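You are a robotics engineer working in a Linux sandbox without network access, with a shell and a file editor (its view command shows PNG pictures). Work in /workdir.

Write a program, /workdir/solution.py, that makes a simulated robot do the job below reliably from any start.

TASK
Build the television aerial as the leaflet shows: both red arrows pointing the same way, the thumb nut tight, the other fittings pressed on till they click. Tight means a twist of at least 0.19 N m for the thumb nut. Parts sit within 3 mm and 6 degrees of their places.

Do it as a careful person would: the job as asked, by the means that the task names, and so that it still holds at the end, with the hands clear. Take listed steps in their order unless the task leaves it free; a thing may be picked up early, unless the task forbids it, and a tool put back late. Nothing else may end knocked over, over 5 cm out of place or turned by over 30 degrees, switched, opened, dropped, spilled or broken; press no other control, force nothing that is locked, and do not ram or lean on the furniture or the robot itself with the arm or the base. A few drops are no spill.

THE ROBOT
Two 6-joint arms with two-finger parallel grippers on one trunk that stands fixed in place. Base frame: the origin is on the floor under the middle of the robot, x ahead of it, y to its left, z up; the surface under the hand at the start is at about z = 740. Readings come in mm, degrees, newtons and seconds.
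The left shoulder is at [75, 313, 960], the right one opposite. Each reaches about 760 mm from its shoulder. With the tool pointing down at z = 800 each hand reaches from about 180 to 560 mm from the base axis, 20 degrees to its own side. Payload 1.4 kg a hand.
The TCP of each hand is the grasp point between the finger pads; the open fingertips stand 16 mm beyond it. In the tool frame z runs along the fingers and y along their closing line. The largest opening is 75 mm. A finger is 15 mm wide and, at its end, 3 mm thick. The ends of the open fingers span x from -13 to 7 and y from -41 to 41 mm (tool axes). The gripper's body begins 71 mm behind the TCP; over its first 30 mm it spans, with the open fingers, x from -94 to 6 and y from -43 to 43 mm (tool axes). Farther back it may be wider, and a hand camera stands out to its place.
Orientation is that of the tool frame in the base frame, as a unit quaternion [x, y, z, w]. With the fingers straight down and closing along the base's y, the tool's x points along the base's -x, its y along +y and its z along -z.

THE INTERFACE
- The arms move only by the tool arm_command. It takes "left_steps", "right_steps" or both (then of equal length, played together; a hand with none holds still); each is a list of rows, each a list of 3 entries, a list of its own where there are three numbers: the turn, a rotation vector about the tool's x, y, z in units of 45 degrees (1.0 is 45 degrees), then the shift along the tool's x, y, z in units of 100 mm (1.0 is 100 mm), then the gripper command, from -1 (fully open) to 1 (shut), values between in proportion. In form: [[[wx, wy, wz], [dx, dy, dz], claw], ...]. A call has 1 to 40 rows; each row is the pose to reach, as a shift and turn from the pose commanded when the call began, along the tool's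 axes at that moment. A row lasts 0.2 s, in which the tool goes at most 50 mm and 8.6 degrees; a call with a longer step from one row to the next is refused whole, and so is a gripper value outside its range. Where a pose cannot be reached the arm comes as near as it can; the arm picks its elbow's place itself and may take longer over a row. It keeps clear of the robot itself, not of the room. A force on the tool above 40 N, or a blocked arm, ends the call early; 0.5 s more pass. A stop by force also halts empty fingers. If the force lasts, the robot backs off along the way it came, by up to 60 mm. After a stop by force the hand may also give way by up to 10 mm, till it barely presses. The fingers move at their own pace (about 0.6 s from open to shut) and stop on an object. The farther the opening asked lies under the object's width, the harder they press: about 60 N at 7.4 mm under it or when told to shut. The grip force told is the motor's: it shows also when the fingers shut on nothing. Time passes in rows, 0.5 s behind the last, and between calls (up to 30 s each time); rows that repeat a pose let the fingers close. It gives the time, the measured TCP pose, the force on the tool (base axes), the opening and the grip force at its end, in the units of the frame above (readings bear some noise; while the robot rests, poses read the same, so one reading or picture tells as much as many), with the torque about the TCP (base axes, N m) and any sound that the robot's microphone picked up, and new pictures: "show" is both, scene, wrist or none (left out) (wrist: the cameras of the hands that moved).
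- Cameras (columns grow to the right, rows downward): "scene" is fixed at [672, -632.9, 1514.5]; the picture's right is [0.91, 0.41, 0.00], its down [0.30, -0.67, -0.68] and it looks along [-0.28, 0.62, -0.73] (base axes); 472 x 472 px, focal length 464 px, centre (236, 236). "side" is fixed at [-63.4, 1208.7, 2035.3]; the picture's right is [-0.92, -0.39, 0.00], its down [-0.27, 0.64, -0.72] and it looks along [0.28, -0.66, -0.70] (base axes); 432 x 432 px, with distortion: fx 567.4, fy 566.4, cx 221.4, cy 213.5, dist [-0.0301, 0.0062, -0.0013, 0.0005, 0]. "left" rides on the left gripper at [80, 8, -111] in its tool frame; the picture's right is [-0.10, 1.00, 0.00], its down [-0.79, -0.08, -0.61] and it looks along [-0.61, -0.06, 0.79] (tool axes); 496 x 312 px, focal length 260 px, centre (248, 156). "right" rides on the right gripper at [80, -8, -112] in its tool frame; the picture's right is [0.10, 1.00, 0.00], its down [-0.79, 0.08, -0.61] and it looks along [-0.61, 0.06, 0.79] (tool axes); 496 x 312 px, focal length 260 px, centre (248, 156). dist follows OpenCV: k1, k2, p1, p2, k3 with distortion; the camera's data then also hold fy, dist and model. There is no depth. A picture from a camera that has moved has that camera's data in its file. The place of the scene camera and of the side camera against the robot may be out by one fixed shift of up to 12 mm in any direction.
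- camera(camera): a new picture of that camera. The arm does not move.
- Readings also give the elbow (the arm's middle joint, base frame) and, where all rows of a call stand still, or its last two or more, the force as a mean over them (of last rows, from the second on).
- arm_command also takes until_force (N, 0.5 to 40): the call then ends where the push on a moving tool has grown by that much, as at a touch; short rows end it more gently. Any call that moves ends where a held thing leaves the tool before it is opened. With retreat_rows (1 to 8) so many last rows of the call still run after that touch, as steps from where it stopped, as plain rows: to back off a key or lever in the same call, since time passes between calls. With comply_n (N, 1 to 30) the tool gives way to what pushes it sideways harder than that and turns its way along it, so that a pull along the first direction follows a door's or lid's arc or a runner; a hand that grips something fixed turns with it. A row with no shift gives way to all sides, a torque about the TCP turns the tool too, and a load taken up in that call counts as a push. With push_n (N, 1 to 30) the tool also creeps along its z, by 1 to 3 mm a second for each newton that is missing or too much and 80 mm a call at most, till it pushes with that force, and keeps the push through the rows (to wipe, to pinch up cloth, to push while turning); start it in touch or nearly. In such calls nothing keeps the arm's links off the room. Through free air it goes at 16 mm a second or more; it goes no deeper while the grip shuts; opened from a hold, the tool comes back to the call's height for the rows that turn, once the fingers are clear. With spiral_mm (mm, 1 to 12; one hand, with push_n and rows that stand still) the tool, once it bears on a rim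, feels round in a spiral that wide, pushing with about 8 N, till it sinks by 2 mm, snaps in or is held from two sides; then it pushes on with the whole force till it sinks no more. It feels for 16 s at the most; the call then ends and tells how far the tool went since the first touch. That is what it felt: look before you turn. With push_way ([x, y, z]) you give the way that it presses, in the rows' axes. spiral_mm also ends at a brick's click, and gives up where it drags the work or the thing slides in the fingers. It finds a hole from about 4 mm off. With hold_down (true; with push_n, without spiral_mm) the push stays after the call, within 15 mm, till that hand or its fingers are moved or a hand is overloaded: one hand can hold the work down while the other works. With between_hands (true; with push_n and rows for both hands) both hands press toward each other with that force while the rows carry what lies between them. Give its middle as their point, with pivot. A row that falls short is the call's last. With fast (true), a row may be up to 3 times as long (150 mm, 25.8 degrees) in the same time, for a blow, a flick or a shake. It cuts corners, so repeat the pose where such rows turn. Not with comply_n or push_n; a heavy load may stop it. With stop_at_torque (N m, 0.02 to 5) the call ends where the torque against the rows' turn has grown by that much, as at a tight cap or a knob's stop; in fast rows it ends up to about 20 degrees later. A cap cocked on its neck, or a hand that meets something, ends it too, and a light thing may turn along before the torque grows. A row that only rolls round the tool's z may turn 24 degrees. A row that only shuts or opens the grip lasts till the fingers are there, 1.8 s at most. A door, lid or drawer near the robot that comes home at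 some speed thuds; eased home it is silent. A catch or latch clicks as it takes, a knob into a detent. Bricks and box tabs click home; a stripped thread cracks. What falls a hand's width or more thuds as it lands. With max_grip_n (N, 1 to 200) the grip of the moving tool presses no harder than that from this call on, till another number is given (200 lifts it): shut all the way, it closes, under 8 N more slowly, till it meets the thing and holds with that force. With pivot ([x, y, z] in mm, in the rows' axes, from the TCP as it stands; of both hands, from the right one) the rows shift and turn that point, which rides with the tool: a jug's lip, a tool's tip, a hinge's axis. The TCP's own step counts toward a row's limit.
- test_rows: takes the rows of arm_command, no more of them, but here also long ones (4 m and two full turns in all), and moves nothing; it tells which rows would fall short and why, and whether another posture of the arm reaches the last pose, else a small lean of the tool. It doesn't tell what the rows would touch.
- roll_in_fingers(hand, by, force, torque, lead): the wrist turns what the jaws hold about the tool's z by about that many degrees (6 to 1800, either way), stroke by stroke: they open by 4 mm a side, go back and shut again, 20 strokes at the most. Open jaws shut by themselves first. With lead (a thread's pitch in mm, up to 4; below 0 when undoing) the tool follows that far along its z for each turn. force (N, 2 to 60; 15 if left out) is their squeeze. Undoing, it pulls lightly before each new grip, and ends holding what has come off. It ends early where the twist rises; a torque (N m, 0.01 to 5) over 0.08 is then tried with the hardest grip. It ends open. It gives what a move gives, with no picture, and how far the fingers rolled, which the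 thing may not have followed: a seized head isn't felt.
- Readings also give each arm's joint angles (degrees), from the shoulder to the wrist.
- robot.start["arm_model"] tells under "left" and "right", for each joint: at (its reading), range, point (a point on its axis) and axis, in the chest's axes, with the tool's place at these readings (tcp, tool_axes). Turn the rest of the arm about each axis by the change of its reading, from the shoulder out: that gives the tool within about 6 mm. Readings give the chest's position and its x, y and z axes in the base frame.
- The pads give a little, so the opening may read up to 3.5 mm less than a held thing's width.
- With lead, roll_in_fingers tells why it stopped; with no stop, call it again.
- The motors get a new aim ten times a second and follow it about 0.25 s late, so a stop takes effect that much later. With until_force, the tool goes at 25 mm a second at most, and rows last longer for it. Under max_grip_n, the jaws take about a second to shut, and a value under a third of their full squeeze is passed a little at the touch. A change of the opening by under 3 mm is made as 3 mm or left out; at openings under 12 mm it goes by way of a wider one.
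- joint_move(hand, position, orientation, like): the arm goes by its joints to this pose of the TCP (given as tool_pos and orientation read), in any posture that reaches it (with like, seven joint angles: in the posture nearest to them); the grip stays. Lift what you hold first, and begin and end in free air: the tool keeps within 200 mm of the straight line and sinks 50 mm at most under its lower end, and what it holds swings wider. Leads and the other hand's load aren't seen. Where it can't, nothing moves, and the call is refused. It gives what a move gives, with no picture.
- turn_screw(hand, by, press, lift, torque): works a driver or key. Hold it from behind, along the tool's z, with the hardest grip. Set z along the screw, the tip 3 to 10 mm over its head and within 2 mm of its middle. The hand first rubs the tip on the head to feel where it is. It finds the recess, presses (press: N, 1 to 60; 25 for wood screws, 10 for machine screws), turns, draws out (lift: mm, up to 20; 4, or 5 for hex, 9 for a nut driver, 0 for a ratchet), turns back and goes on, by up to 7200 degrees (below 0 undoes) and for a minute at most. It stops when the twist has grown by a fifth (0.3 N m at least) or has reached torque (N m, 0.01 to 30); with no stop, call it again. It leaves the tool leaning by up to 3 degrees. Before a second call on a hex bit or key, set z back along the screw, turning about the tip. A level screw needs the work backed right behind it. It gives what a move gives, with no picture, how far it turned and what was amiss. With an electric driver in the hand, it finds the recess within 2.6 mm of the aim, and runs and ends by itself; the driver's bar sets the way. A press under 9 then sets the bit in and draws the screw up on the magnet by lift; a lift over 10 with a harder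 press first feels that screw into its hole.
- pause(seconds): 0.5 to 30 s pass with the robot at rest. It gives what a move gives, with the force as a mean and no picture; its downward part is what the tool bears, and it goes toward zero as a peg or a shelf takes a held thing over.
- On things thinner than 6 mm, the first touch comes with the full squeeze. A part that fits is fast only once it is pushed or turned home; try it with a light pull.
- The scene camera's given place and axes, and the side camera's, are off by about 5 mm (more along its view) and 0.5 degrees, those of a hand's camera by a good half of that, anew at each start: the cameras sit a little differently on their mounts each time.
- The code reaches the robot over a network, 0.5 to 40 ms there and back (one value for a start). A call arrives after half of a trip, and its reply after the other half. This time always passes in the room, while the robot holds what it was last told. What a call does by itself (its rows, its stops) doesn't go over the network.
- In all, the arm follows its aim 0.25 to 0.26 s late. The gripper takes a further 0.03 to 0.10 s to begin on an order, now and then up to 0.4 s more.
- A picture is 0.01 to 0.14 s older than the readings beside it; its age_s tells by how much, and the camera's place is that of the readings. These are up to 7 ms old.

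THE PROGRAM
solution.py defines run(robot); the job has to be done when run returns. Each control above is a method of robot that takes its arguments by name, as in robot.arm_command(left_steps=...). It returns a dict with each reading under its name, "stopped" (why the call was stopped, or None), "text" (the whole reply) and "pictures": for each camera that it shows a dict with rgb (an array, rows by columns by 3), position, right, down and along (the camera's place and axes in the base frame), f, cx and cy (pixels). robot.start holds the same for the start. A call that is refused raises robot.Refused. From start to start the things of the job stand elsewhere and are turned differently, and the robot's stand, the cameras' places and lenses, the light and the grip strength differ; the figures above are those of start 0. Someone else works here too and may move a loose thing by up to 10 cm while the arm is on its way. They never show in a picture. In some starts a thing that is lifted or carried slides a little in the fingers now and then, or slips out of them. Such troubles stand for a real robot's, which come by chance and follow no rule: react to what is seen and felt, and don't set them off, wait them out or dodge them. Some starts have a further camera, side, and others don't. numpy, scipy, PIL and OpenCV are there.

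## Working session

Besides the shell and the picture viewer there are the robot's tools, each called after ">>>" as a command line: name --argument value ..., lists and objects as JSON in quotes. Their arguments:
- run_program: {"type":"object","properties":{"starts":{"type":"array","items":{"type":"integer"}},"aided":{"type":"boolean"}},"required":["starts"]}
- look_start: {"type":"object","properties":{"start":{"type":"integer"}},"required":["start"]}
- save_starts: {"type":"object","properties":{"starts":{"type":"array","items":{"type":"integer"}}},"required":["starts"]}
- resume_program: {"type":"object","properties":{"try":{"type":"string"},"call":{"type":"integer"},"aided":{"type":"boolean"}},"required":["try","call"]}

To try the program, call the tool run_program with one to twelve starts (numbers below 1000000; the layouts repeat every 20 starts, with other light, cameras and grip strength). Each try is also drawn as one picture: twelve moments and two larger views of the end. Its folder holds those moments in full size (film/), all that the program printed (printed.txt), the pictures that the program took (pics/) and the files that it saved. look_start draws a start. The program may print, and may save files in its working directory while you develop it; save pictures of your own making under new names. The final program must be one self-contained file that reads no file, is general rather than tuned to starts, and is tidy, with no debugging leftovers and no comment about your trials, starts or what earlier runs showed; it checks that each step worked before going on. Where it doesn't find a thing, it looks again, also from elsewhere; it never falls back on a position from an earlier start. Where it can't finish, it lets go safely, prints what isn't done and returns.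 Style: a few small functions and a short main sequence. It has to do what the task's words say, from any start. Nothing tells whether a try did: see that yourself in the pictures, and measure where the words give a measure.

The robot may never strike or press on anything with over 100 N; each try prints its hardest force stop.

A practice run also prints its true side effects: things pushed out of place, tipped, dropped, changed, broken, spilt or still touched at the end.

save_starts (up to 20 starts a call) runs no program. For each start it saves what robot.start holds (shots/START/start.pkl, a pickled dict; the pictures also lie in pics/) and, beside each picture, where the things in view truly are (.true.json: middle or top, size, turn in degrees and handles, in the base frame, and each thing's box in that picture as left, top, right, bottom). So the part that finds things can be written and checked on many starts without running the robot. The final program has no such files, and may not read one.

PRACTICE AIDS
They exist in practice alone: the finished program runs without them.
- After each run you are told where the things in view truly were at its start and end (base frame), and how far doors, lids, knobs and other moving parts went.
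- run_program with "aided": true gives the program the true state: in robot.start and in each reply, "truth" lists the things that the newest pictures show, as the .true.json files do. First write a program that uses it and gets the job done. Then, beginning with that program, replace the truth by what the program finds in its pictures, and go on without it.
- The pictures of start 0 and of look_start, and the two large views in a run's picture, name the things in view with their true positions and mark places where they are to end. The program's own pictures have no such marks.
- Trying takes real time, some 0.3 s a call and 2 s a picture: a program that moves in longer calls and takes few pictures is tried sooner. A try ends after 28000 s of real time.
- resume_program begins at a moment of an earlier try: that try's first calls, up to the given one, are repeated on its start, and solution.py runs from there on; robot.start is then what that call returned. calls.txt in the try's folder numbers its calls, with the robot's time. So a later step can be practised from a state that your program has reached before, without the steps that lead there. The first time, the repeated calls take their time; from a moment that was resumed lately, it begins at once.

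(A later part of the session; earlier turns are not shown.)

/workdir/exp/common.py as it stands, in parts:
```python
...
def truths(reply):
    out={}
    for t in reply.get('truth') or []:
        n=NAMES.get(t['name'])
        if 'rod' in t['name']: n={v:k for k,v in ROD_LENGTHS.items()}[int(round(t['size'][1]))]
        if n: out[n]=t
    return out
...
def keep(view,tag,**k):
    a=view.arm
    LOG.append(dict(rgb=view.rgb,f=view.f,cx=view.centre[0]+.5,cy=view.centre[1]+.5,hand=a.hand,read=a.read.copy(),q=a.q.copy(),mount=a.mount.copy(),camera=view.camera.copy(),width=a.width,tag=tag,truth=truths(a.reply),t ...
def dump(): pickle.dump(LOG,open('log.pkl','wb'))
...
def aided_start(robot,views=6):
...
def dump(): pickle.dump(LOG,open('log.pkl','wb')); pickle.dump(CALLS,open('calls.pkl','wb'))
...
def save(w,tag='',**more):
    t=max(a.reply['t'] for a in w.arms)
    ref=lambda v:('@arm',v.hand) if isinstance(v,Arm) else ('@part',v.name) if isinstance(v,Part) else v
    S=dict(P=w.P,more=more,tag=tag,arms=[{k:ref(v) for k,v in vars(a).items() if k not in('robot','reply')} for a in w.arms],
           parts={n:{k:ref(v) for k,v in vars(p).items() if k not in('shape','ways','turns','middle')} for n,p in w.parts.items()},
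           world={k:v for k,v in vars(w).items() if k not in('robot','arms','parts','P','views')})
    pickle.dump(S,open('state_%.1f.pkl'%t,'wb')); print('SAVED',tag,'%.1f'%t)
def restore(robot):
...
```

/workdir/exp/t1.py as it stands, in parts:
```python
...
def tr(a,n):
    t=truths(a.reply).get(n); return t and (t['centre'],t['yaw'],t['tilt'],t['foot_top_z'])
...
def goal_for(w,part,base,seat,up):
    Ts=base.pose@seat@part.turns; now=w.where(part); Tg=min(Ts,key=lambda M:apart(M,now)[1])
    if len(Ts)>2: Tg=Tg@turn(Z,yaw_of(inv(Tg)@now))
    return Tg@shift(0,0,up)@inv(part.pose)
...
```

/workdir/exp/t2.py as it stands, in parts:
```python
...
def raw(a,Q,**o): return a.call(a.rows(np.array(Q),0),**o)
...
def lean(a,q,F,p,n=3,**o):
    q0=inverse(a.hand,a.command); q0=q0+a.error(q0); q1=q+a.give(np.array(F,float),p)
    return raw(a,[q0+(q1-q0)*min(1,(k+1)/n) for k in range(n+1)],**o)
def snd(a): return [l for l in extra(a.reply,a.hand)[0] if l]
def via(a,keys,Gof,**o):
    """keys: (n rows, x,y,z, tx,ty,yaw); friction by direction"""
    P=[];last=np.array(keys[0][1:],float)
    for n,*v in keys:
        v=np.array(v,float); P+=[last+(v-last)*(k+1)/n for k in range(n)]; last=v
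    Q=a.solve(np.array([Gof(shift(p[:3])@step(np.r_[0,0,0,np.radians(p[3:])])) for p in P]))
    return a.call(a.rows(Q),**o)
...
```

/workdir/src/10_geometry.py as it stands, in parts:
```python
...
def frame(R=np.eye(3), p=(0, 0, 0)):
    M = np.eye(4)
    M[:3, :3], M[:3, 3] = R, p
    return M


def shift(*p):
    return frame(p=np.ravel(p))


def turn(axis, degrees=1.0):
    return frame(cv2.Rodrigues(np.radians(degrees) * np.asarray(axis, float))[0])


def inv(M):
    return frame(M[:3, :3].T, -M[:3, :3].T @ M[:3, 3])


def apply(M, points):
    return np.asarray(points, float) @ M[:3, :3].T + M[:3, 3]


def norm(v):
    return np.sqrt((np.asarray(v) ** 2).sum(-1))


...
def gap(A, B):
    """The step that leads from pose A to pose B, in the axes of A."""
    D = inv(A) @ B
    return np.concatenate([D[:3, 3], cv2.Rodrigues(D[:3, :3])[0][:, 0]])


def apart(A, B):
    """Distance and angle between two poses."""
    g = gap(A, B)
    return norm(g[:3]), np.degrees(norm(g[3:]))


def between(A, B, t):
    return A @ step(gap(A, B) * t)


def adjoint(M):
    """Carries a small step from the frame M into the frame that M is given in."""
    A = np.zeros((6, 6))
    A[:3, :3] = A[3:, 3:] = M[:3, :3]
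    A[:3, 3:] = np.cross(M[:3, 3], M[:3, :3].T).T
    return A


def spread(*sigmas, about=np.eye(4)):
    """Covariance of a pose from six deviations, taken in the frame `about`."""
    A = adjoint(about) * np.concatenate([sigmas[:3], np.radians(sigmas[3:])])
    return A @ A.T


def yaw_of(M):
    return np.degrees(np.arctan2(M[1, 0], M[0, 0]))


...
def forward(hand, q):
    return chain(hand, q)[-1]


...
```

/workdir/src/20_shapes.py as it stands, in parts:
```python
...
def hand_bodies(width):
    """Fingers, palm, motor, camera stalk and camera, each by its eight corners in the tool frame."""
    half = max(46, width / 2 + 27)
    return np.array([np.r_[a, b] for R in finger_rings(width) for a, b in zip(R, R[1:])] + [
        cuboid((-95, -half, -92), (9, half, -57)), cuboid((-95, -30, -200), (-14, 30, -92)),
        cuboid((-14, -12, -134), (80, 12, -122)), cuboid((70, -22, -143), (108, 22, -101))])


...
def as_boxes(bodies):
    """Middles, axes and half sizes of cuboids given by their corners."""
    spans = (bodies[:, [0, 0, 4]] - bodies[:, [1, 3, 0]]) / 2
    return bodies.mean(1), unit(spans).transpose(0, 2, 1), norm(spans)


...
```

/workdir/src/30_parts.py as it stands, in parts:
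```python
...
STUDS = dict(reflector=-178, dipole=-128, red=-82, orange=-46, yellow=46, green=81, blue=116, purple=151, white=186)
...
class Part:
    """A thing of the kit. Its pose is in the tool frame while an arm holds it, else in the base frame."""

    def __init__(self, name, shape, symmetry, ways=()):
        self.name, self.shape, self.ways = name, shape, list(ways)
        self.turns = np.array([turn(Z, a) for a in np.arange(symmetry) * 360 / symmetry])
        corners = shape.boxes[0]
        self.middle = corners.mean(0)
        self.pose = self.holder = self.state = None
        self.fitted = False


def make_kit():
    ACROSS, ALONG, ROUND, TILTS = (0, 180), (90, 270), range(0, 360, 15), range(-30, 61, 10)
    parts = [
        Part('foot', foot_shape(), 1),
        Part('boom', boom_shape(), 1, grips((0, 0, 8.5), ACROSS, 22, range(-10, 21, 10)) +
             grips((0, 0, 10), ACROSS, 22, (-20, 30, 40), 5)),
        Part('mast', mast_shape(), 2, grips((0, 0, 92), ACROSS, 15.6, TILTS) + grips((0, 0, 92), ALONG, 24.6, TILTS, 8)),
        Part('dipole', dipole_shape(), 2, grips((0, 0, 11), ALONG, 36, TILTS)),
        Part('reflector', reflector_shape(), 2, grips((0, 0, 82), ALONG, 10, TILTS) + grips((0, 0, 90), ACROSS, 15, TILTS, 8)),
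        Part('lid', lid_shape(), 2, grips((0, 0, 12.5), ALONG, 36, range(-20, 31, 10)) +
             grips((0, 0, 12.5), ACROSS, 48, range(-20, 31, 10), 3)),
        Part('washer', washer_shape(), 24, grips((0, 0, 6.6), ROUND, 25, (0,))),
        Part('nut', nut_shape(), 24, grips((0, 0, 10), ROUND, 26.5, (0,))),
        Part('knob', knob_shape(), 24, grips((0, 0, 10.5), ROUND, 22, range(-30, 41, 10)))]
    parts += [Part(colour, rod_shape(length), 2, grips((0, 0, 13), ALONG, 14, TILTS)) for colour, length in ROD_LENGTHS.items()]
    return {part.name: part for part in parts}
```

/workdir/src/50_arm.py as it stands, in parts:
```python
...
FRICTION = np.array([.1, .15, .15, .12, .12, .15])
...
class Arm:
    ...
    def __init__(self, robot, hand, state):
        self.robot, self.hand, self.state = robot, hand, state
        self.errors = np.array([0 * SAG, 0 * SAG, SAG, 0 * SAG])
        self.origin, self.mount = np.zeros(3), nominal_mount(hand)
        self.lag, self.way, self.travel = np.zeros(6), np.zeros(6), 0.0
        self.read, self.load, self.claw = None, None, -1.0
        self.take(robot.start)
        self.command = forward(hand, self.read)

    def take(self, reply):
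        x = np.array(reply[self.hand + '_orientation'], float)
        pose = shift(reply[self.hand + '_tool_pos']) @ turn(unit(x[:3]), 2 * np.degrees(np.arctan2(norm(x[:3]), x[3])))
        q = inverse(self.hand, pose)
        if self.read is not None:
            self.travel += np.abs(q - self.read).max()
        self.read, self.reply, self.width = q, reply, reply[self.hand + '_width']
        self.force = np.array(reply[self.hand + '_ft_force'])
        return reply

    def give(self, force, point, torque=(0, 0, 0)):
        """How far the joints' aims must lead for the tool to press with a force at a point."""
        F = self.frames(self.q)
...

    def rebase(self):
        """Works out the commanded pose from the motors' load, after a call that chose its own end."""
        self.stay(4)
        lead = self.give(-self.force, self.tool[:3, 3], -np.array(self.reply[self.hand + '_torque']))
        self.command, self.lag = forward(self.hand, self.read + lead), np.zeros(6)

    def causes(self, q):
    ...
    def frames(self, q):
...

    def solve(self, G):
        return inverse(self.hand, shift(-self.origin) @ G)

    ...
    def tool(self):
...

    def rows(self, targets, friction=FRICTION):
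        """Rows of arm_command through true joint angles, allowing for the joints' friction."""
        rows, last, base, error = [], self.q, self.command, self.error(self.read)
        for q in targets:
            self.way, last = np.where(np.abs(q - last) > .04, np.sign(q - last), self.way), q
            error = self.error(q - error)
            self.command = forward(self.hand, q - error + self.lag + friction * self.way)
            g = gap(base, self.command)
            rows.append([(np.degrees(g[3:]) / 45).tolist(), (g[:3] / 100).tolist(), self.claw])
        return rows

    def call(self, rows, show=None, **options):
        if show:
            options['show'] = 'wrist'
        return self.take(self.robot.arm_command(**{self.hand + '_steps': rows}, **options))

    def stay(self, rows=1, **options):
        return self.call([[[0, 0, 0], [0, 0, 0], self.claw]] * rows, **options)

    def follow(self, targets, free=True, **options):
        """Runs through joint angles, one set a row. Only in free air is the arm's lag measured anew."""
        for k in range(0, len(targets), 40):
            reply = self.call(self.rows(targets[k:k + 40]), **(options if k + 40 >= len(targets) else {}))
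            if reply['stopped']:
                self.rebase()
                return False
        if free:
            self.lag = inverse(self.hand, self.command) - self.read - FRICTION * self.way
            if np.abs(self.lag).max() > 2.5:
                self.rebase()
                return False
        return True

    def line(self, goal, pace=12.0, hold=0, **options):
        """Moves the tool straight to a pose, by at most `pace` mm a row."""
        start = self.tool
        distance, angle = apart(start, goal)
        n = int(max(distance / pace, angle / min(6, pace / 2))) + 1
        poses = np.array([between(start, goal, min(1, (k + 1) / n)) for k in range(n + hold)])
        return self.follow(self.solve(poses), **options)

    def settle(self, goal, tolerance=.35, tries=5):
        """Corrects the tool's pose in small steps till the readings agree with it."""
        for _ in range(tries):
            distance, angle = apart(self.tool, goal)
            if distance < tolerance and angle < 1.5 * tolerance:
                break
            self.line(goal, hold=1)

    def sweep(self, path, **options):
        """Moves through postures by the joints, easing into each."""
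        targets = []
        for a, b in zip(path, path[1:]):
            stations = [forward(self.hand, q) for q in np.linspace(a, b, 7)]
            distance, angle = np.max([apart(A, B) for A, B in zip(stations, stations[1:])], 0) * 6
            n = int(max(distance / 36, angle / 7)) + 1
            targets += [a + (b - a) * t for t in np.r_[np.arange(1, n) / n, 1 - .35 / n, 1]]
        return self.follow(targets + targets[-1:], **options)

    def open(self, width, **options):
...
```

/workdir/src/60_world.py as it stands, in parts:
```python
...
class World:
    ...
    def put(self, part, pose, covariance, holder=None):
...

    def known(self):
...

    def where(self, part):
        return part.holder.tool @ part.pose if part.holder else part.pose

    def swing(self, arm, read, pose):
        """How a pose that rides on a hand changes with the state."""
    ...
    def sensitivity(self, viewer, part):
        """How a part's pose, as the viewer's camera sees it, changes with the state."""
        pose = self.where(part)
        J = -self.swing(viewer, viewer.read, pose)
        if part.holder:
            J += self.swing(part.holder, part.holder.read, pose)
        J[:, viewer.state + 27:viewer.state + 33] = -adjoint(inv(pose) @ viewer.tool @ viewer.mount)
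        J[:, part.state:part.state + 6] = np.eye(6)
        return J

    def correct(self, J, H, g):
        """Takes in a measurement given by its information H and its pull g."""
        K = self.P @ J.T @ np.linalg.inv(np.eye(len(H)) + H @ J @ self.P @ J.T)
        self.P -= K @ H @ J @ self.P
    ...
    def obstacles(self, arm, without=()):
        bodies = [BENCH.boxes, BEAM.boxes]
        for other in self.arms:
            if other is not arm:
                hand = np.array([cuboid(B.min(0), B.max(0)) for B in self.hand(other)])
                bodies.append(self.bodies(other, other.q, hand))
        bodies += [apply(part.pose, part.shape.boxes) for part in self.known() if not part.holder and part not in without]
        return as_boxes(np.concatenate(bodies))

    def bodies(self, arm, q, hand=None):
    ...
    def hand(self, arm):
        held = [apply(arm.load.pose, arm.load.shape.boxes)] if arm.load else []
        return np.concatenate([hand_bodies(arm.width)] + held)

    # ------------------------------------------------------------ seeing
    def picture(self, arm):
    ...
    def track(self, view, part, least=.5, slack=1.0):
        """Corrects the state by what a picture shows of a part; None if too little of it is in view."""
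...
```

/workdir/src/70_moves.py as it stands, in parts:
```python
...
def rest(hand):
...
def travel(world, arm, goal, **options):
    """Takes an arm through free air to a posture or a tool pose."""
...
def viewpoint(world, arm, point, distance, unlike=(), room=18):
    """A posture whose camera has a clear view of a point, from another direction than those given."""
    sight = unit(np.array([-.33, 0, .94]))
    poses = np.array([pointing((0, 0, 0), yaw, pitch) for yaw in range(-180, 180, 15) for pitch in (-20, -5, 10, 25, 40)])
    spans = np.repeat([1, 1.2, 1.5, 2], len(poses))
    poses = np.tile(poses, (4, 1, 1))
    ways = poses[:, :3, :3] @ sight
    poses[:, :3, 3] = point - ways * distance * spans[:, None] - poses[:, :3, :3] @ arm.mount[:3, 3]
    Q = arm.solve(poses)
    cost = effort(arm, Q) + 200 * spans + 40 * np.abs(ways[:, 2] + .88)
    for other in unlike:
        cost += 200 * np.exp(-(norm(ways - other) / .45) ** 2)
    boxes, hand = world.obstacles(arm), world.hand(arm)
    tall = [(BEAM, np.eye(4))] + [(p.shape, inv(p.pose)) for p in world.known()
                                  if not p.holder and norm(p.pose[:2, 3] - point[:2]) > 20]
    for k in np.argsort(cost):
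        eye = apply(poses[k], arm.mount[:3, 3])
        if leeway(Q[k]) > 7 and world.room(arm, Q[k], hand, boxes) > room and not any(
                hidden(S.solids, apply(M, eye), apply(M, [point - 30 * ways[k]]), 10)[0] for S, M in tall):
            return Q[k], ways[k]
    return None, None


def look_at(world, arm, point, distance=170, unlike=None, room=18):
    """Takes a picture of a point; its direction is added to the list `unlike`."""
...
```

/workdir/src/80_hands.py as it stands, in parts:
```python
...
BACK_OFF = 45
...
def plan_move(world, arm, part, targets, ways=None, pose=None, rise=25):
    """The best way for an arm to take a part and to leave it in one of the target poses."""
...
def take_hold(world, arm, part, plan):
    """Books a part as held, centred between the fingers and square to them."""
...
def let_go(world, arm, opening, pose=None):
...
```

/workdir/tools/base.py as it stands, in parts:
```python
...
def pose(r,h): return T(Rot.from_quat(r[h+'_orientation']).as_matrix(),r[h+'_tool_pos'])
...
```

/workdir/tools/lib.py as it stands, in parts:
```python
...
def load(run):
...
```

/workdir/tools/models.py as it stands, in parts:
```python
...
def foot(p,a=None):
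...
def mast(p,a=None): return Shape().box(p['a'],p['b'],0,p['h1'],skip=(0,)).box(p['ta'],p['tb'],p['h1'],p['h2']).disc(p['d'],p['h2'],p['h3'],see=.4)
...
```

>>> run_program --starts '[3]' --aided true

```text
start 3: the program ran to its end; ended at 463 s after 141 calls; force stops 0; side effects: ae mast is still touched; picture: runs/015_start3/film.png
truly, at the start (base frame, mm): aerial foot middle [379.0, -1.0, 759.0], turned 125.0 degrees; aerial boom middle [214.0, -3.0, 749.0], turned -93.0 degrees; thick washer middle [220.0, -278.0, 750.0], turned 90.0 degrees; aerial mast middle [280.0, -248.0, 815.0], turned -90.0 degrees; gain knob middle [324.0, -226.0, 756.0], turned 103.0 degrees; thumb nut middle [220.0, -338.0, 755.0], turned 90.0 degrees; reflector grid middle [455.0, -328.0, 797.0], turned 0.0 degrees; loop dipole middle [375.0, -328.0, 760.0], turned 0.0 degrees; dipole lid middle [314.0, -319.0, 754.0], turned 106.0 degrees; director rod middle [297.0, 343.0, 760.0], turned -6.0 degrees; director rod middle [422.0, 330.0, 760.0], turned -6.0 degrees; director rod middle [257.0, 300.0, 755.0], turned 170.0 degrees; director rod middle [380.0, 334.0, 760.0], turned -6.0 degrees; director rod middle [213.0, 352.0, 760.0], turned -6.0 degrees; director rod middle [338.0, 338.0, 760.0], turned -6.0 degrees; director rod middle [464.0, 325.0, 760.0], turned -6.0 degrees
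truly, at the end (base frame, mm): aerial foot middle [379.0, -1.0, 759.0], turned 125.0 degrees; aerial boom middle [214.0, -3.0, 749.0], turned -93.0 degrees; thick washer middle [220.0, -278.0, 750.0], turned 90.0 degrees; aerial mast middle [379.0, 0.0, 837.0], turned -57.0 degrees; gain knob middle [324.0, -226.0, 756.0], turned 103.0 degrees; thumb nut middle [220.0, -338.0, 755.0], turned 90.0 degrees; reflector grid middle [455.0, -328.0, 797.0], turned 0.0 degrees; loop dipole middle [375.0, -328.0, 760.0], turned 0.0 degrees; dipole lid middle [314.0, -319.0, 754.0], turned 106.0 degrees; director rod middle [297.0, 343.0, 760.0], turned -6.0 degrees; director rod middle [422.0, 330.0, 760.0], turned -6.0 degrees; director rod middle [257.0, 300.0, 755.0], turned 170.0 degrees; director rod middle [380.0, 334.0, 760.0], turned -6.0 degrees; director rod middle [213.0, 352.0, 760.0], turned -6.0 degrees; director rod middle [338.0, 338.0, 760.0], turned -6.0 degrees; director rod middle [464.0, 325.0, 760.0], turned -6.0 degrees
mount 0.8741354593531203
mount 0.8671783252047458
left 0.781633881661648 [ 0.27 -0.78  0.15  0.59  0.48  1.84] [ 1.21  0.41 -2.63]
right 0.7115250376746175 [ 0.1  -0.71 -0.16 -3.84  1.12 -0.82] [-19.72   0.48  -0.11]
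plan mast right 6 (31.6, 31.6) [ 15.   2. 133.  43. -10. -75.] [ 43.  44.  71.  63. -10. -82.]
 seen pre [np.float64(0.58)]
 seen at [np.float64(0.63)]
 closed mast ([], [0.4, 0.6, 0.3], 15.2) 57.8
 seen held [np.float64(0.65)]
 inhand [ 0.73  1.18  1.43  0.81 -0.2   1.08] 15.2 [ 278.55 -248.97  782.64] ([278.0, -248.0, 848.0], -90.0, 1, [782.0, 915.0])
 seen hover [np.float64(0.66), np.float64(0.66)]
 seen near [np.float64(0.67), np.float64(0.65)]
SAVED near 55.3
tilt3 8 +[-1.2, -0.1, -8.5] +[-0.8, 0.2, -7.7] +[-0.6, 0.6, -8.1] +[0.3, 0.2, -6.2] +[-0.9, 0.3, -8.2] +[-0.6, 0.7, -7.4] -[-0.4, 0.9, -1.1] +[-0.3, 0.7, -8.8] +[-0.8, 0.7, -2.2] -[-0.9, 0.9, -1.7]
tilt5 9 +[-1.0, 0.7, -7.8] +[-0.9, 0.6, -7.8] +[-0.6, 0.8, -6.6] +[0.3, 0.8, -6.2] +[-1.0, 0.6, -9.1] +[-0.6, 1.1, -7.1] -[-0.2, 1.2, -1.4] +[-0.9, 1.2, -8.7] +[-0.6, 0.9, -2.6] +[-0.6, 0.9, -4.5]
tap 7 +[0.7, 0.9, -7.7] +[0.8, 1.5, -4.4] +[0.6, 1.1, -2.9] +[1.2, 0.9, -3.9] +[1.5, 1.3, -6.2] +[1.2, 1.0, -3.9] -[0.4, 3.6, 0.3] +[1.1, 1.6, -5.0] -[0.8, 1.4, -1.8] -[-2.1, 2.1, 0.1]
wob 8 +[-0.6, 0.9, -5.1] +[0.1, 1.1, -4.2] +[-0.2, 1.0, -3.3] -[0.4, 0.7, -1.4] +[-0.0, 0.8, -3.9] -[-0.5, 1.0, -1.7] +[0.3, 1.2, -4.3] +[-0.3, 0.6, -4.8] +[-0.9, 0.8, -2.3] +[-0.3, 1.2, -3.9]
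[([0.1, -0.1], 0.5), ([0.3, 0.7], 0.3), ([0.2, -0.5], -0.3), ([1.8, -2.3], 0.3), ([-0.6, -0.2], 1.3), ([-0.7, -1.2], -0.2), ([0.9, 1.6], -2.0), ([0.0, 0.3], -0.2), ([-1.6, -1.2], -1.1), ([-0.7, 0.2], -1.3)]
```

```bash
cd /workdir && grep -n " 55.3 s" runs/015_start3/calls.txt; cat > exp/e4.py <<'EOF'
def run(robot):
    try:
        w=restore(robot); L,R=w.arms; K=w.parts; foot,mast=K['foot'],K['mast']; a=R
        seat=shift(0,0,28.3); S0=goal_for(w,mast,foot,seat,0)@mast.pose; Gof=lambda M:S0@M@inv(mast.pose)
        via(a,[(1,0,0,2,0,0,0),(3,0,0,-3,0,0,0)]+[(1,A*np.cos(j*.8),A*np.sin(j*.8),-3.5,-A*.4*np.sin(j*.8),A*.4*np.cos(j*.8),0) for j in range(32) for A in [min(1.5+j/3,6,(33-j)*.8)]]+[(3,0,0,-6,0,0,0)],Gof)
        print(gap(S0,w.where(mast)))
        via(a,[(1,0,0,-6,0,0,0),(12,0,0,-24,0,0,0)],Gof); print(gap(S0,w.where(mast)))
        for F in (10,18,24):
            lean(a,a.q,(0,0,-F),w.where(mast)[:3,3]); print(F,snd(a))
            if snd(a): break
        lean(a,a.q,(0,0,0),w.where(mast)[:3,3],show=True); save(w,'pressed')
        q=a.q; p=w.where(mast)[:3,3]; G0=a.tool
        for F in (8,11,13,15,17,19,21,24):
            lean(a,q,(0,0,F),p,show=True); a.stay(4); print('up',F,a.tool[:3,3]-G0[:3,3],a.force,snd(a),tr(a,'mast'),tr(a,'foot'))
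            if a.tool[2,3]-G0[2,3]>5: break
        W=-a.force[2]; print('weight',W)
        def carry(G):
            G1=a.tool; n=int(max(apart(G1,G)[0]/6,apart(G1,G)[1]/3))+1; lead=a.give(np.array([0,0,W]),w.where(mast)[:3,3])
            raw(a,[a.solve(between(G1,G,min(1,(k+1)/n)))+lead for k in range(n+2)],show=True); print(a.tool[:3,3]-G[:3,3],a.force,snd(a),tr(a,'mast'),tr(a,'foot'))
        carry(shift(0,0,10)@G0)
        for k in (1,2): G=shift(15*k,-35*k,10)@G0@turn(Z,20*k); carry(G)
        carry(shift(0,0,-12)@G); lean(a,a.q,(0,0,0),w.where(mast)[:3,3],n=6,show=True); print(tr(a,'mast'),tr(a,'foot'))
        let_go(w,a,35); a.line(a.tool@shift(0,0,-BACK_OFF-20),10,hold=1,show=True)
    finally: dump()
EOF
./mk t1 t2 e4
```

```text
21:21 55.3 s arm_command
```

>>> resume_program --try "runs/015_start3" --call 21 --aided true

```text
start 3: the program ran to its end; ended at 97 s after 22 calls; force stops 0; side effects: none; picture: runs/016_start3/film.png
truly, at the start (base frame, mm): aerial foot middle [379.0, -1.0, 759.0], turned 125.0 degrees; aerial boom middle [214.0, -3.0, 749.0], turned -93.0 degrees; thick washer middle [220.0, -278.0, 750.0], turned 90.0 degrees; aerial mast middle [280.0, -248.0, 815.0], turned -90.0 degrees; gain knob middle [324.0, -226.0, 756.0], turned 103.0 degrees; thumb nut middle [220.0, -338.0, 755.0], turned 90.0 degrees; reflector grid middle [455.0, -328.0, 797.0], turned 0.0 degrees; loop dipole middle [375.0, -328.0, 760.0], turned 0.0 degrees; dipole lid middle [314.0, -319.0, 754.0], turned 106.0 degrees; director rod middle [297.0, 343.0, 760.0], turned -6.0 degrees; director rod middle [422.0, 330.0, 760.0], turned -6.0 degrees; director rod middle [257.0, 300.0, 755.0], turned 170.0 degrees; director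 rod middle [380.0, 334.0, 760.0], turned -6.0 degrees; director rod middle [213.0, 352.0, 760.0], turned -6.0 degrees; director rod middle [338.0, 338.0, 760.0], turned -6.0 degrees; director rod middle [464.0, 325.0, 760.0], turned -6.0 degrees
truly, at the end (base frame, mm): aerial foot middle [402.0, -69.0, 759.0], turned 86.0 degrees; aerial boom middle [214.0, -3.0, 749.0], turned -93.0 degrees; thick washer middle [220.0, -278.0, 750.0], turned 90.0 degrees; aerial mast middle [402.0, -69.0, 815.0], turned -95.0 degrees; gain knob middle [324.0, -226.0, 756.0], turned 103.0 degrees; thumb nut middle [220.0, -338.0, 755.0], turned 90.0 degrees; reflector grid middle [455.0, -328.0, 797.0], turned 0.0 degrees; loop dipole middle [375.0, -328.0, 760.0], turned 0.0 degrees; dipole lid middle [314.0, -319.0, 754.0], turned 106.0 degrees; director rod middle [297.0, 343.0, 760.0], turned -6.0 degrees; director rod middle [422.0, 330.0, 760.0], turned -6.0 degrees; director rod middle [257.0, 300.0, 755.0], turned 170.0 degrees; director rod middle [380.0, 334.0, 760.0], turned -6.0 degrees; director rod middle [213.0, 352.0, 760.0], turned -6.0 degrees; director rod middle [338.0, 338.0, 760.0], turned -6.0 degrees; director rod middle [464.0, 325.0, 760.0], turned -6.0 degrees
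RESTORED /workdir/runs/015_start3/state_55.3.pkl near
[-0.57 -0.1  -5.33  0.    0.01  0.  ]
[ -1.06   0.17 -18.71  -0.     0.01  -0.  ]
10 []
18 ['heard: snap']
SAVED pressed 71.0
up 8 [ 0.5  -0.02  0.73] [ 0.6  0.8 -8.4] [] ([379.0, -1.0, 815.0], -56.0, 0, [748.0, 882.0]) ([379.0, -1.0, 760.0], 125.0, 0, [740.0, 779.0])
up 11 [0.29 0.5  0.93] [  0.6   0.3 -10.7] [] ([379.0, -1.0, 815.0], -56.0, 0, [748.0, 882.0]) ([379.0, -1.0, 760.0], 125.0, 0, [740.0, 779.0])
up 13 [1.5  1.29 1.7 ] [ -0.5  -1.  -11.9] [] ([380.0, 0.0, 816.0], -56.0, 0, [749.0, 882.0]) ([380.0, 0.0, 760.0], 125.0, 0, [741.0, 780.0])
up 15 [1.3  1.19 3.34] [ -0.3   0.4 -12.9] [] ([380.0, 0.0, 817.0], -56.0, 0, [750.0, 884.0]) ([379.0, 0.0, 762.0], 125.0, 0, [742.0, 782.0])
up 17 [3.6  2.04 8.68] [  0.3   0.7 -12.8] [] ([382.0, 1.0, 822.0], -56.0, 0, [755.0, 889.0]) ([382.0, 2.0, 767.0], 125.0, 0, [747.0, 787.0])
weight 12.8
[1.82 1.1  1.28] [  0.2   0.  -13.8] [] ([380.0, 0.0, 825.0], -56.0, 0, [758.0, 892.0]) ([380.0, 0.0, 769.0], 125.0, 0, [750.0, 789.0])
[4.08 2.83 2.6 ] [ -0.6  -1.1 -13. ] [] ([397.0, -32.0, 827.0], -75.0, 2, [760.0, 894.0]) ([395.0, -33.0, 772.0], 106.0, 2, [749.0, 794.0])
[4.76 1.96 2.7 ] [ -2.2  -0.4 -13.9] [] ([411.0, -67.0, 828.0], -94.0, 5, [760.0, 895.0]) ([406.0, -68.0, 772.0], 86.0, 5, [744.0, 800.0])
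[3.05 1.33 9.37] [ 0.4 -0.2 -7.8] [] ([410.0, -68.0, 822.0], -95.0, 6, [755.0, 890.0]) ([404.0, -69.0, 767.0], 86.0, 6, [740.0, 795.0])
([409.0, -69.0, 821.0], -95.0, 5, [753.0, 888.0]) ([404.0, -69.0, 766.0], 86.0, 5, [740.0, 791.0])
```

```bash
cd /workdir && python - <<'EOF'
s=open('src/50_arm.py').read()
a=s.index('    def rows'); b=s.index('    def sweep')
s=s[:a]+'''    def call(self, rows, show=None, **options):
        if show:
            options['show'] = 'wrist'
        return self.take(self.robot.arm_command(**{self.hand + '_steps': rows}, **options))

    def stay(self, rows=1, **options):
        return self.call([[[0, 0, 0], [0, 0, 0], self.claw]] * rows, **options)

    def send(self, aims, **options):
        """Commands tool poses, one a row, or more where a step is too long. False if the arm fell short."""
        poses = [self.command]
        for aim in aims:
            last = poses[-1]
            n = int(max(np.divide(apart(last, aim), (48, 8.3)))) + 1
            poses += [between(last, aim, (k + 1) / n) for k in range(n)]
        for k in range(1, len(poses), 40):
            steps = [gap(self.command, pose) for pose in poses[k:k + 40]]
            self.command = poses[k:k + 40][-1]
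            reply = self.call([[(np.degrees(g[3:]) / 45).tolist(), (g[:3] / 100).tolist(), self.claw] for g in steps],
                              **(options if k + 40 >= len(poses) else {}))
            if reply['stopped'] or 'out of reach' in reply['text']:
                self.rebase()
                return False
        return True

    def follow(self, targets, free=True, **options):
        """Runs through true joint angles, allowing for friction. In free air the arm's lag is measured anew."""
        aims, last, error = [], self.target, self.error(self.read)
        for q in targets:
            self.way, last = np.where(np.abs(q - last) > .04, np.sign(q - last), self.way), q
            error = self.error(q - error)
            aims.append(forward(self.hand, q - error + self.lag + FRICTION * self.way))
        self.target = last
        if not self.send(aims, **options):
            return False
        if free:
            miss = last - self.q
            self.lag = self.lag + np.clip(.6 * miss, -.6, .6)
            return np.abs(miss).max() < 2.5
        return True

    def glide(self, *legs, **options):
        """Moves the tool through straight legs, each a number of rows and the pose that it ends in."""
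        poses = [self.frames(self.target)[6]]
        for rows, goal in legs:
            poses += [between(poses[-1], goal, (k + 1) / rows) for k in range(rows)]
        return self.follow(self.solve(np.array(poses[1:])), **options)

    def line(self, goal, pace=12.0, **options):
        """Moves the tool straight to a pose, by at most `pace` mm a row."""
        distance, angle = apart(self.frames(self.target)[6], goal)
        return self.glide((int(max(distance / pace, angle / min(6, pace / 2))) + 1, goal), (1, goal), **options)

    def bear(self, force, point, torque=(0, 0, 0), rows=3, **options):
        """Stays where it is and presses with a force at a point; with no force it comes to rest."""
        self.target = self.q
        aim = forward(self.hand, self.read + self.lag + self.give(np.asarray(force, float), point, torque))
        return self.send([between(self.command, aim, min(1, (k + 1) / rows)) for k in range(rows + 1)], **options)

    def relax(self, **options):
        return self.bear((0, 0, 0), self.tool[:3, 3], **options)

'''+s[b:]
s=s.replace('''        self.command = forward(hand, self.read)
''','''        self.command, self.target = forward(hand, self.read), self.q
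''')
s=s.replace('''        self.command, self.lag = forward(self.hand, self.read + lead), np.zeros(6)
''','''        self.command, self.target, self.lag = forward(self.hand, self.read + lead), self.q, np.zeros(6)
''')
s=s.replace('''        self.force = np.array(reply[self.hand + '_ft_force'])
''','''        self.force = np.array(reply[self.hand + '_ft_force'])
        self.sounds += [line for line in reply['text'].splitlines() if line.startswith('heard')]
''')
s=s.replace("self.read, self.load, self.claw = None, None, -1.0","self.read, self.load, self.claw, self.sounds = None, None, -1.0, []")
open('src/50_arm.py','w').write(s)

s=open('src/60_world.py').read()
s=s.replace('''    def where(self, part):
        return part.holder.tool @ part.pose if part.holder else part.pose
''','''    def where(self, thing):
        if isinstance(thing, Arm):
            return thing.tool
        return self.where(thing.holder) @ thing.pose if thing.holder else thing.pose

    def group(self, root):
        """The parts that move with a part or an arm."""
        return [part for part in self.known() if root in part.lineage()]

    def boxes(self, parts, back=np.eye(4)):
        return np.concatenate([np.zeros((0, 8, 3))] + [apply(back @ self.where(part), part.shape.boxes) for part in parts])
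''')
s=s.replace('''        if part.holder:
            J += self.swing(part.holder, part.holder.read, pose)
        J[:, viewer.state + 27:viewer.state + 33] = -adjoint(inv(pose) @ viewer.tool @ viewer.mount)
        J[:, part.state:part.state + 6] = np.eye(6)
''','''        J[:, viewer.state + 27:viewer.state + 33] = -adjoint(inv(pose) @ viewer.tool @ viewer.mount)
        for link in part.lineage():
            if isinstance(link, Arm):
                J += self.swing(link, link.read, pose)
            else:
                J[:, link.state:link.state + 6] = adjoint(inv(pose) @ self.where(link))
''')
s=s.replace('''        bodies += [apply(part.pose, part.shape.boxes) for part in self.known() if not part.holder and part not in without]
        return as_boxes(np.concatenate(bodies))
''','''        loose = [part for part in self.known() if not set(part.lineage()) & {*self.arms, *without}]
        return as_boxes(np.concatenate(bodies + [self.boxes(loose)]))
''')
s=s.replace('''        held = [apply(arm.load.pose, arm.load.shape.boxes)] if arm.load else []
        return np.concatenate([hand_bodies(arm.width)] + held)
''','''        return np.r_[hand_bodies(arm.width), self.boxes(self.group(arm), inv(arm.tool))]
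''')
open('src/60_world.py','w').write(s)

s=open('src/30_parts.py').read()
s=s.replace('''"""A thing of the kit. Its pose is in the tool frame while an arm holds it, else in the base frame."""''','''"""A thing of the kit. Its pose is given in the frame of the arm or part that holds it, if there is one."""''')
s=s.replace('''        self.fitted = False
''','''        self.base, self.seat, self.depth, self.force = None, None, 0, 0

    def lineage(self):
        return [self] + (self.holder.lineage() if isinstance(self.holder, Part) else [self.holder] if self.holder else [])
''')
s=s.replace('''    return {part.name: part for part in parts}''','''    kit = {part.name: part for part in parts}
    places = [('mast', 'foot', (0, 0, 8.3), 20, 28), ('knob', 'foot', (-62, -15, 29), 10, 28),
              ('boom', 'mast', (0, 0, 109), 11, 28), ('washer', 'boom', (0, 0, 12), 12, 0), ('nut', 'boom', (0, 0, 16.6), 7.4, 0),
              ('lid', 'dipole', (0, 0, 17.4), 6.2, 24)] + [(name, 'boom', (x, 0, 12), 6.4, 24) for name, x in STUDS.items()]
    for name, base, seat, depth, force in places:
        kit[name].base, kit[name].seat, kit[name].depth, kit[name].force = kit[base], shift(seat), depth, force
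    return kit''')
open('src/30_parts.py','w').write(s)

s=open('src/70_moves.py').read()
s=s.replace('''[(p.shape, inv(p.pose)) for p in world.known()
                                  if not p.holder and norm(p.pose[:2, 3] - point[:2]) > 20]''','''[(p.shape, inv(world.where(p))) for p in world.known()
                                  if arm not in p.lineage() and norm(world.where(p)[:2, 3] - point[:2]) > 20]''')
open('src/70_moves.py','w').write(s)
EOF
cat > exp/t3.py <<'EOF'
def extra(r,h):
    skip=('t:','left_','right_','chest','left joints','right joints','truth')
    return [l for l in r['text'].split('\n') if l and not l.startswith(skip)]
def tr(a,n):
    t=truths(a.reply).get(n); return t and '%s(%d %d %d y%d t%d z%d-%d)'%(n,*t['centre'],t['yaw'],t['tilt'],*t['foot_top_z'])
def snap(w,a,*parts,tag='',least=.45):
    v=w.picture(a); qs=[w.track(v,p,least) for p in parts]; keep(v,tag,poses={p.name:w.where(p) for p in w.known()}); print(' seen',tag,[q and round(float(q),2) for q in qs]); return v
D=np.array([1,1,1,57.3,57.3,57.3])
def pick(w,part,plan):
    a=plan.arm; a.claw=1-min(75,plan.opening[0])/37.5
    travel(w,a,part.pose@plan.grip@shift(0,0,-BACK_OFF),show=True); snap(w,a,part,tag='pre')
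    a.line(part.pose@plan.grip@shift(0,0,-16),show=True); snap(w,a,part,tag='at')
    a.line(part.pose@plan.grip,4,free=False)
    a.claw=1; r=a.stay(); print(' closed',part.name,a.width,a.force,gap(part.pose@plan.grip,a.tool)*D); take_hold(w,a,part,plan)
    a.line(shift(0,0,30)@a.tool,8,show=True); snap(w,a,part,tag='held'); print(' inhand',gap(inv(plan.grip),part.pose)*D,a.width,w.where(part)[:3,3],tr(a,part.name))
def seat_of(w,part):
    now=w.where(part); S=min(w.where(part.base)@part.seat@part.turns,key=lambda M:apart(M,now)[1])
    return S@turn(Z,yaw_of(inv(S)@now)) if len(part.turns)>2 else S
def wobble(a,Gof,z,amp,n=24):
    legs=[(3,Gof(shift(0,0,z)))]
    for j in range(n):
        A=amp*min(.25+j/12,1,(n-j)/5); d=np.array([np.cos(j*.8),np.sin(j*.8),0])
        legs.append((1,Gof(shift(A*d+z*Z)@turn(np.cross(Z,d),A*.4))))
    a.glide(*legs,(2,Gof(shift(0,0,z))),free=False)
def enter(w,part,plan,also=()):
    a=plan.arm; base=part.base; d=part.depth; top=d+(14 if part.name=='boom' else 0)
    travel(w,a,shift(0,0,top+20)@plan.target@inv(part.pose),show=True); snap(w,a,*also,base,part,tag='hover')
    a.line(seat_of(w,part)@shift(0,0,top+5)@inv(part.pose),6,show=True); snap(w,a,*also,base,part,tag='near')
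    S=seat_of(w,part); Gof=lambda M:S@M@inv(part.pose); e=lambda:gap(S,w.where(part))*D
    a.line(Gof(shift(0,0,top+3)),2); print(' above',e())
    a.line(Gof(shift(0,0,d-4)),1.2,free=False); print(' down',e(),a.force,a.sounds)
    for amp in (3,6,6):
        if e()[2]<d-2: break
        wobble(a,Gof,d-4,amp); print(' wob',amp,e(),a.force,a.sounds)
    a.line(Gof(shift(0,0,-3)),2,free=False,show=True); print(' low',e(),a.force,a.sounds,tr(a,part.name),tr(a,base.name))
    return S
def push(w,part,S,Fs):
    a=part.holder
    for F in Fs:
        a.bear(-F*Z,w.where(part)[:3,3]); print(' F',F,gap(S,w.where(part))*D,a.force,a.sounds)
        if a.sounds: break
    a.sounds.clear(); a.relax(show=True); print(' rest',gap(S,w.where(part))*D,tr(a,part.name),tr(a,part.base.name),tr(a,'foot'))
def release(w,part,plan,S):
    a=plan.arm; a.load=None; w.put(part,inv(w.where(part.base))@S,spread(.4,.4,.7,.5,.5,1),part.base); a.open(plan.opening[1]); a.line(a.tool@shift(0,0,-BACK_OFF),10,show=True)
    snap(w,a,part.base,part,tag='left'); print(' sits',gap(inv(w.where(part.base))@S,part.pose)*D,tr(a,part.name),a.sounds)
def best_plan(w,part,targets,arms=None,**k):
    P=[p for p in (plan_move(w,a,part,targets,**k) for a in arms or w.arms) if p]; p=min(P,key=lambda p:p.cost)
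    print('plan',part.name,p.arm.hand,round(p.cost),p.opening,p.arm.solve(part.pose@p.grip).round(),p.arm.solve(p.target@p.grip).round()); return p
def seats(w,part): return w.where(part.base)@part.seat@part.turns
def fit_on(w,name,Fs=(4,6,8,10,13,16,20,24),also=(),targets=None):
    part=w.parts[name]; plan=best_plan(w,part,seats(w,part) if targets is None else targets)
    for a in w.arms:
        if a is not plan.arm and np.abs(a.q-rest(a.hand)).max()>3: travel(w,a,rest(a.hand))
    pick(w,part,plan); S=enter(w,part,plan,also); push(w,part,S,Fs); release(w,part,plan,S); save(w,name)
EOF
cat > exp/e5.py <<'EOF'
def run(robot):
    try:
        w,th=aided_start(robot,3); L,R=w.arms; K=w.parts; foot,mast=K['foot'],K['mast']
        fit_on(w,'mast',(10,18,24)); fit_on(w,'knob')
        if apart(w.where(mast),foot.pose)[1]>90: mast.pose=mast.pose@turn(Z,180)
        dirs=[]
        for k in range(2): v=look_at(w,R,w.where(mast)[:3,3]+90*Z,170,dirs); print(w.track(v,foot),w.track(v,mast)); keep(v,'mast')
        fit_on(w,'boom',(4,8,12,16),also=[foot]); fit_on(w,'washer',(3,))
    finally: dump()
EOF
./mk t3 e5
```

```text
(no output)
```

>>> run_program --starts '[3]' --aided true

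```text
start 3: the program ran to its end; ended at 183 s after 79 calls; force stops 0; side effects: none; picture: runs/017_start3/film.png
truly, at the start (base frame, mm): aerial foot middle [379.0, -1.0, 759.0], turned 125.0 degrees; aerial boom middle [214.0, -3.0, 749.0], turned -93.0 degrees; thick washer middle [220.0, -278.0, 750.0], turned 90.0 degrees; aerial mast middle [280.0, -248.0, 815.0], turned -90.0 degrees; gain knob middle [324.0, -226.0, 756.0], turned 103.0 degrees; thumb nut middle [220.0, -338.0, 755.0], turned 90.0 degrees; reflector grid middle [455.0, -328.0, 797.0], turned 0.0 degrees; loop dipole middle [375.0, -328.0, 760.0], turned 0.0 degrees; dipole lid middle [314.0, -319.0, 754.0], turned 106.0 degrees; director rod middle [297.0, 343.0, 760.0], turned -6.0 degrees; director rod middle [422.0, 330.0, 760.0], turned -6.0 degrees; director rod middle [257.0, 300.0, 755.0], turned 170.0 degrees; director rod middle [380.0, 334.0, 760.0], turned -6.0 degrees; director rod middle [213.0, 352.0, 760.0], turned -6.0 degrees; director rod middle [338.0, 338.0, 760.0], turned -6.0 degrees; director rod middle [464.0, 325.0, 760.0], turned -6.0 degrees
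truly, at the end (base frame, mm): aerial foot middle [379.0, -1.0, 759.0], turned 125.0 degrees; aerial boom middle [377.0, 2.0, 868.0], turned 124.0 degrees; thick washer middle [379.0, -1.0, 873.0], turned 64.0 degrees; aerial mast middle [379.0, -1.0, 815.0], turned -56.0 degrees; gain knob middle [427.0, -43.0, 776.0], turned 67.0 degrees; thumb nut middle [220.0, -338.0, 755.0], turned 90.0 degrees; reflector grid middle [455.0, -328.0, 797.0], turned 0.0 degrees; loop dipole middle [375.0, -328.0, 760.0], turned 0.0 degrees; dipole lid middle [314.0, -319.0, 754.0], turned 106.0 degrees; director rod middle [297.0, 343.0, 760.0], turned -6.0 degrees; director rod middle [422.0, 330.0, 760.0], turned -6.0 degrees; director rod middle [257.0, 300.0, 755.0], turned 170.0 degrees; director rod middle [380.0, 334.0, 760.0], turned -6.0 degrees; director rod middle [213.0, 352.0, 760.0], turned -6.0 degrees; director rod middle [338.0, 338.0, 760.0], turned -6.0 degrees; director rod middle [464.0, 325.0, 760.0], turned -6.0 degrees
0.2 10.1] []
 F 13 [-0.1   2.81 -0.92  1.11  0.37  0.02] [ 0.3  0.4 13.4] ['heard: snap']
 rest [ 0.6   2.13 -0.19  1.24  0.07  0.17] knob(426 -43 776 y67 t3 z768-785) foot(379 -1 759 y125 t0 z740-779) foot(379 -1 759 y125 t0 z740-779)
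 seen left [0.87, None]
 sits [ 0.  0. -0.  0. -0. -0.] knob(427 -43 776 y67 t0 z768-784) []
SAVED knob 114.7
0.8150209818414231 0.7056059877272427
0.7557141273277758 0.6509685521363687
plan boom right 37 (38, 38) [ 63.  42. 102.  36.  -0. -24.] [36. 43. 70. 67.  0. 91.]
 seen pre [0.57]
 seen at [0.61]
 closed boom 21.2 [ 0.2 -0.2  0.5] [-0.73 -0.47 -0.04  0.03  0.28 -0.28]
 seen held [0.65]
 inhand [-0.05  0.29 -0.76  1.2   0.25 -0.3 ] 21.2 [213.16   2.15 766.66] boom(214 -1 776 y-92 t0 z765-787)
 seen hover [0.68, None, 0.59]
 seen near [0.68, None, 0.59]
 above [-0.5   0.81 27.85  0.21  0.01  0.11]
 down [ 0.3  -0.21  7.67 -0.19  0.02 -0.25] [-0.1 -0.6 -0.5] []
 low [ 0.22 -0.13 -0.01 -0.29 -0.03 -0.25] [1.5 0.2 2.5] [] boom(377 2 868 y124 t2 z857-879) mast(379 -1 815 y-56 t0 z748-882)
 F 4 [-0.27  0.16 -0.33 -0.2   0.28 -0.17] [0.5 1.  3.2] []
 F 8 [-0.91  0.19 -0.54 -0.15  0.43 -0.17] [2.2 2.1 8.8] []
 F 12 [-0.54  0.49 -1.24  0.15  0.59 -0.02] [ 0.7 -0.2 10.1] []
 F 16 [-0.73  0.58 -1.6   0.1   0.68 -0.18] [-0.7 -0.1 16.4] []
 rest [ 0.86  0.28  0.1  -0.25  0.11 -0.26] boom(377 2 868 y124 t2 z857-879) mast(379 -1 815 y-56 t0 z748-882) foot(379 -1 759 y125 t0 z740-779)
 seen left [None, 0.71]
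 sits [-0.04 -0.    0.06  0.4   0.37 -0.14] boom(377 1 868 y124 t0 z858-877) []
SAVED boom 155.2
plan washer right 27 (41, 41) [  0.  15. 147.  18.   0.  30.] [36. 43. 67. 70.  0. 92.]
 seen pre [0.72]
 seen at [0.52]
 closed washer 23.6 [-0.7  0.3  3.4] [-0.59 -0.99 -0.66  0.08 -0.06  0.26]
 seen held [0.64]
 inhand [ 0.46  0.55 -1.52  1.13 -0.92  0.01] 23.6 [ 219.81 -280.79  776.07] washer(221 -279 778 y90 t0 z776-781)
 seen hover [0.7, 0.51]
 seen near [0.68, 0.58]
 above [ 0.08  0.07 15.73 -0.12  0.04  0.1 ]
 down [-0.01  0.23  7.83 -0.01 -0.08 -0.05] [-1.  -0.3  0.1] []
 low [-0.03 -0.07  0.74 -0.12 -0.07 -0.06] [-0.5 -0.3  1.9] [] washer(379 -1 873 y64 t2 z870-876) boom(377 2 868 y124 t0 z858-877)
 F 3 [-0.38 -0.34  0.31 -0.12  0.04 -0.22] [-0.8 -0.6  3.2] []
 rest [-0.39  0.23  0.73 -0.01 -0.08 -0.31] washer(379 -1 873 y64 t2 z870-876) boom(377 2 868 y124 t0 z858-877) foot(379 -1 759 y125 t0 z740-779)
 seen left [0.7, 0.69]
 sits [-0.06  0.11 -0.44  0.33  0.03  0.06] washer(379 -1 873 y64 t0 z870-875) []
SAVED washer 183.3
```

```bash
cd /workdir; cat runs/017_start3/printed.txt | head -62
```

```text
mount 0.8741354593531203
mount 0.86938869791918
left 0.7759878853890119 [ 0.35 -0.9   0.31  0.51  0.56  1.96] [ 1.16 -0.1  -2.65]
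right 0.7241433279499772 [ 0.27 -0.75 -0.08 -3.84  1.22 -0.54] [-18.72  -0.11  -0.22]
plan mast right 6 (31.6, 31.6) [ 15.   1. 133.  43. -10. -74.] [ 43.  44.  72.  63. -10. -82.]
 seen pre [0.6]
 seen at [0.62]
 closed mast 15.2 [-1.5 -0.1  0. ] [ 0.01  0.79  0.56 -0.15 -0.03  0.16]
 seen held [0.65]
 inhand [ 3.89  1.14  2.34  0.8  -1.51  1.03] 15.2 [ 280.28 -250.82  779.75] mast(279 -247 845 y-90 t1 z778-912)
 seen hover [0.72, 0.72]
 seen near [0.73, 0.63]
 above [-0.41 -1.3  22.54 -0.27  0.23  0.08]
 down [-0.28  0.67 19.37  0.14 -0.05  0.03] [1.  0.  1.7] []
 wob 3 [ 0.    0.23 16.34  0.03 -0.35 -0.07] [-1.2 -1.6  0.5] []
 low [-0.15  0.76  1.56  0.13 -0.3  -0.18] [-0.8 -0.5  1.9] [] mast(379 0 816 y-56 t0 z749-883) foot(379 -1 759 y125 t0 z740-779)
 F 10 [-0.23 -0.5   0.68 -0.14 -0.29 -0.31] [-0.4 -0.9  9.9] []
 F 18 [-0.07 -1.46 -0.92 -0.44 -0.44 -0.28] [-0.9  0.  17.7] ['heard: snap']
 rest [-0.44 -0.02  0.7  -0.07 -0.4  -0.16] mast(379 0 815 y-56 t0 z748-882) foot(379 -1 760 y125 t0 z740-779) foot(379 -1 760 y125 t0 z740-779)
 seen left [0.71, 0.69]
 sits [ 0.23  0.07  0.16  0.12 -0.13 -0.31] mast(379 -1 815 y-56 t0 z748-882) []
SAVED mast 71.9
plan knob right 16 (38, 38) [ 14.  25. 129.  17.   3.  16.] [32. 53. 72. 52. 10. 72.]
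 seen pre [0.6]
 seen at [0.56]
 closed knob 22.8 [-1.3 -1.   1.5] [ 0.31 -0.62  0.27  0.36  0.01 -0.17]
 seen held [0.72]
 inhand [-0.05 -0.25  0.3   4.02 -0.93 -0.02] 22.8 [ 324.31 -228.68  776.81] knob(325 -227 785 y104 t1 z777-793)
 seen hover [0.87, 0.77]
 seen near [0.92, None]
 above [-0.45  0.79 12.72  0.11  0.05 -0.09]
 down [ 0.19  0.64  8.51  0.11  0.05 -0.09] [-0.4 -0.1  1.8] []
 wob 3 [ 0.7   1.5   4.05  0.59 -0.24 -0.01] [1.2 0.6 0.5] []
 low [ 0.56  1.32  1.26  0.58 -0.26 -0.16] [ 0.3 -0.3  3.4] [] knob(427 -43 778 y66 t3 z769-787) foot(379 -1 759 y125 t0 z740-779)
 F 4 [ 0.28  1.58  1.18  0.68 -0.03 -0.19] [-0.3 -0.5  3.6] []
 F 6 [-0.02  1.24  0.65  0.79 -0.02 -0.19] [-0.1  0.1  5.5] []
 F 8 [0.16 2.05 0.48 0.9  0.13 0.05] [ 0.5 -0.4  7.5] []
 F 10 [-0.09  2.06  0.26  0.89  0.23 -0.07] [-1.1 -0.2 10.1] []
 F 13 [-0.1   2.81 -0.92  1.11  0.37  0.02] [ 0.3  0.4 13.4] ['heard: snap']
 rest [ 0.6   2.13 -0.19  1.24  0.07  0.17] knob(426 -43 776 y67 t3 z768-785) foot(379 -1 759 y125 t0 z740-779) foot(379 -1 759 y125 t0 z740-779)
 seen left [0.87, None]
 sits [ 0.  0. -0.  0. -0. -0.] knob(427 -43 776 y67 t0 z768-784) []
SAVED knob 114.7
0.8150209818414231 0.7056059877272427
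0.7557141273277758 0.6509685521363687
plan boom right 37 (38, 38) [ 63.  42. 102.  36.  -0. -24.] [36. 43. 70. 67.  0. 91.]
 seen pre [0.57]
 seen at [0.61]
 closed boom 21.2 [ 0.2 -0.2  0.5] [-0.73 -0.47 -0.04  0.03  0.28 -0.28]
 seen held [0.65]
 inhand [-0.05  0.29 -0.76  1.2   0.25 -0.3 ] 21.2 [213.16   2.15 766.66] boom(214 -1 776 y-92 t0 z765-787)
 seen hover [0.68, None, 0.59]
 seen near [0.68, None, 0.59]
 above [-0.5   0.81 27.85  0.21  0.01  0.11]
 down [ 0.3  -0.21  7.67 -0.19  0.02 -0.25] [-0.1 -0.6 -0.5] []
 low [ 0.22 -0.13 -0.01 -0.29 -0.03 -0.25] [1.5 0.2 2.5] [] boom(377 2 868 y124 t2 z857-879) mast(379 -1 815 y-56 t0 z748-882)
 F 4 [-0.27  0.16 -0.33 -0.2   0.28 -0.17] [0.5 1.  3.2] []
 F 8 [-0.91  0.19 -0.54 -0.15  0.43 -0.17] [2.2 2.1 8.8] []
 F 12 [-0.54  0.49 -1.24  0.15  0.59 -0.02] [ 0.7 -0.2 10.1] []
 F 16 [-0.73  0.58 -1.6   0.1   0.68 -0.18] [-0.7 -0.1 16.4] []
 rest [ 0.86  0.28  0.1  -0.25  0.11 -0.26] boom(377 2 868 y124 t2 z857-879) mast(379 -1 815 y-56 t0 z748-882) foot(379 -1 759 y125 t0 z740-779)
 seen left [None, 0.71]
```

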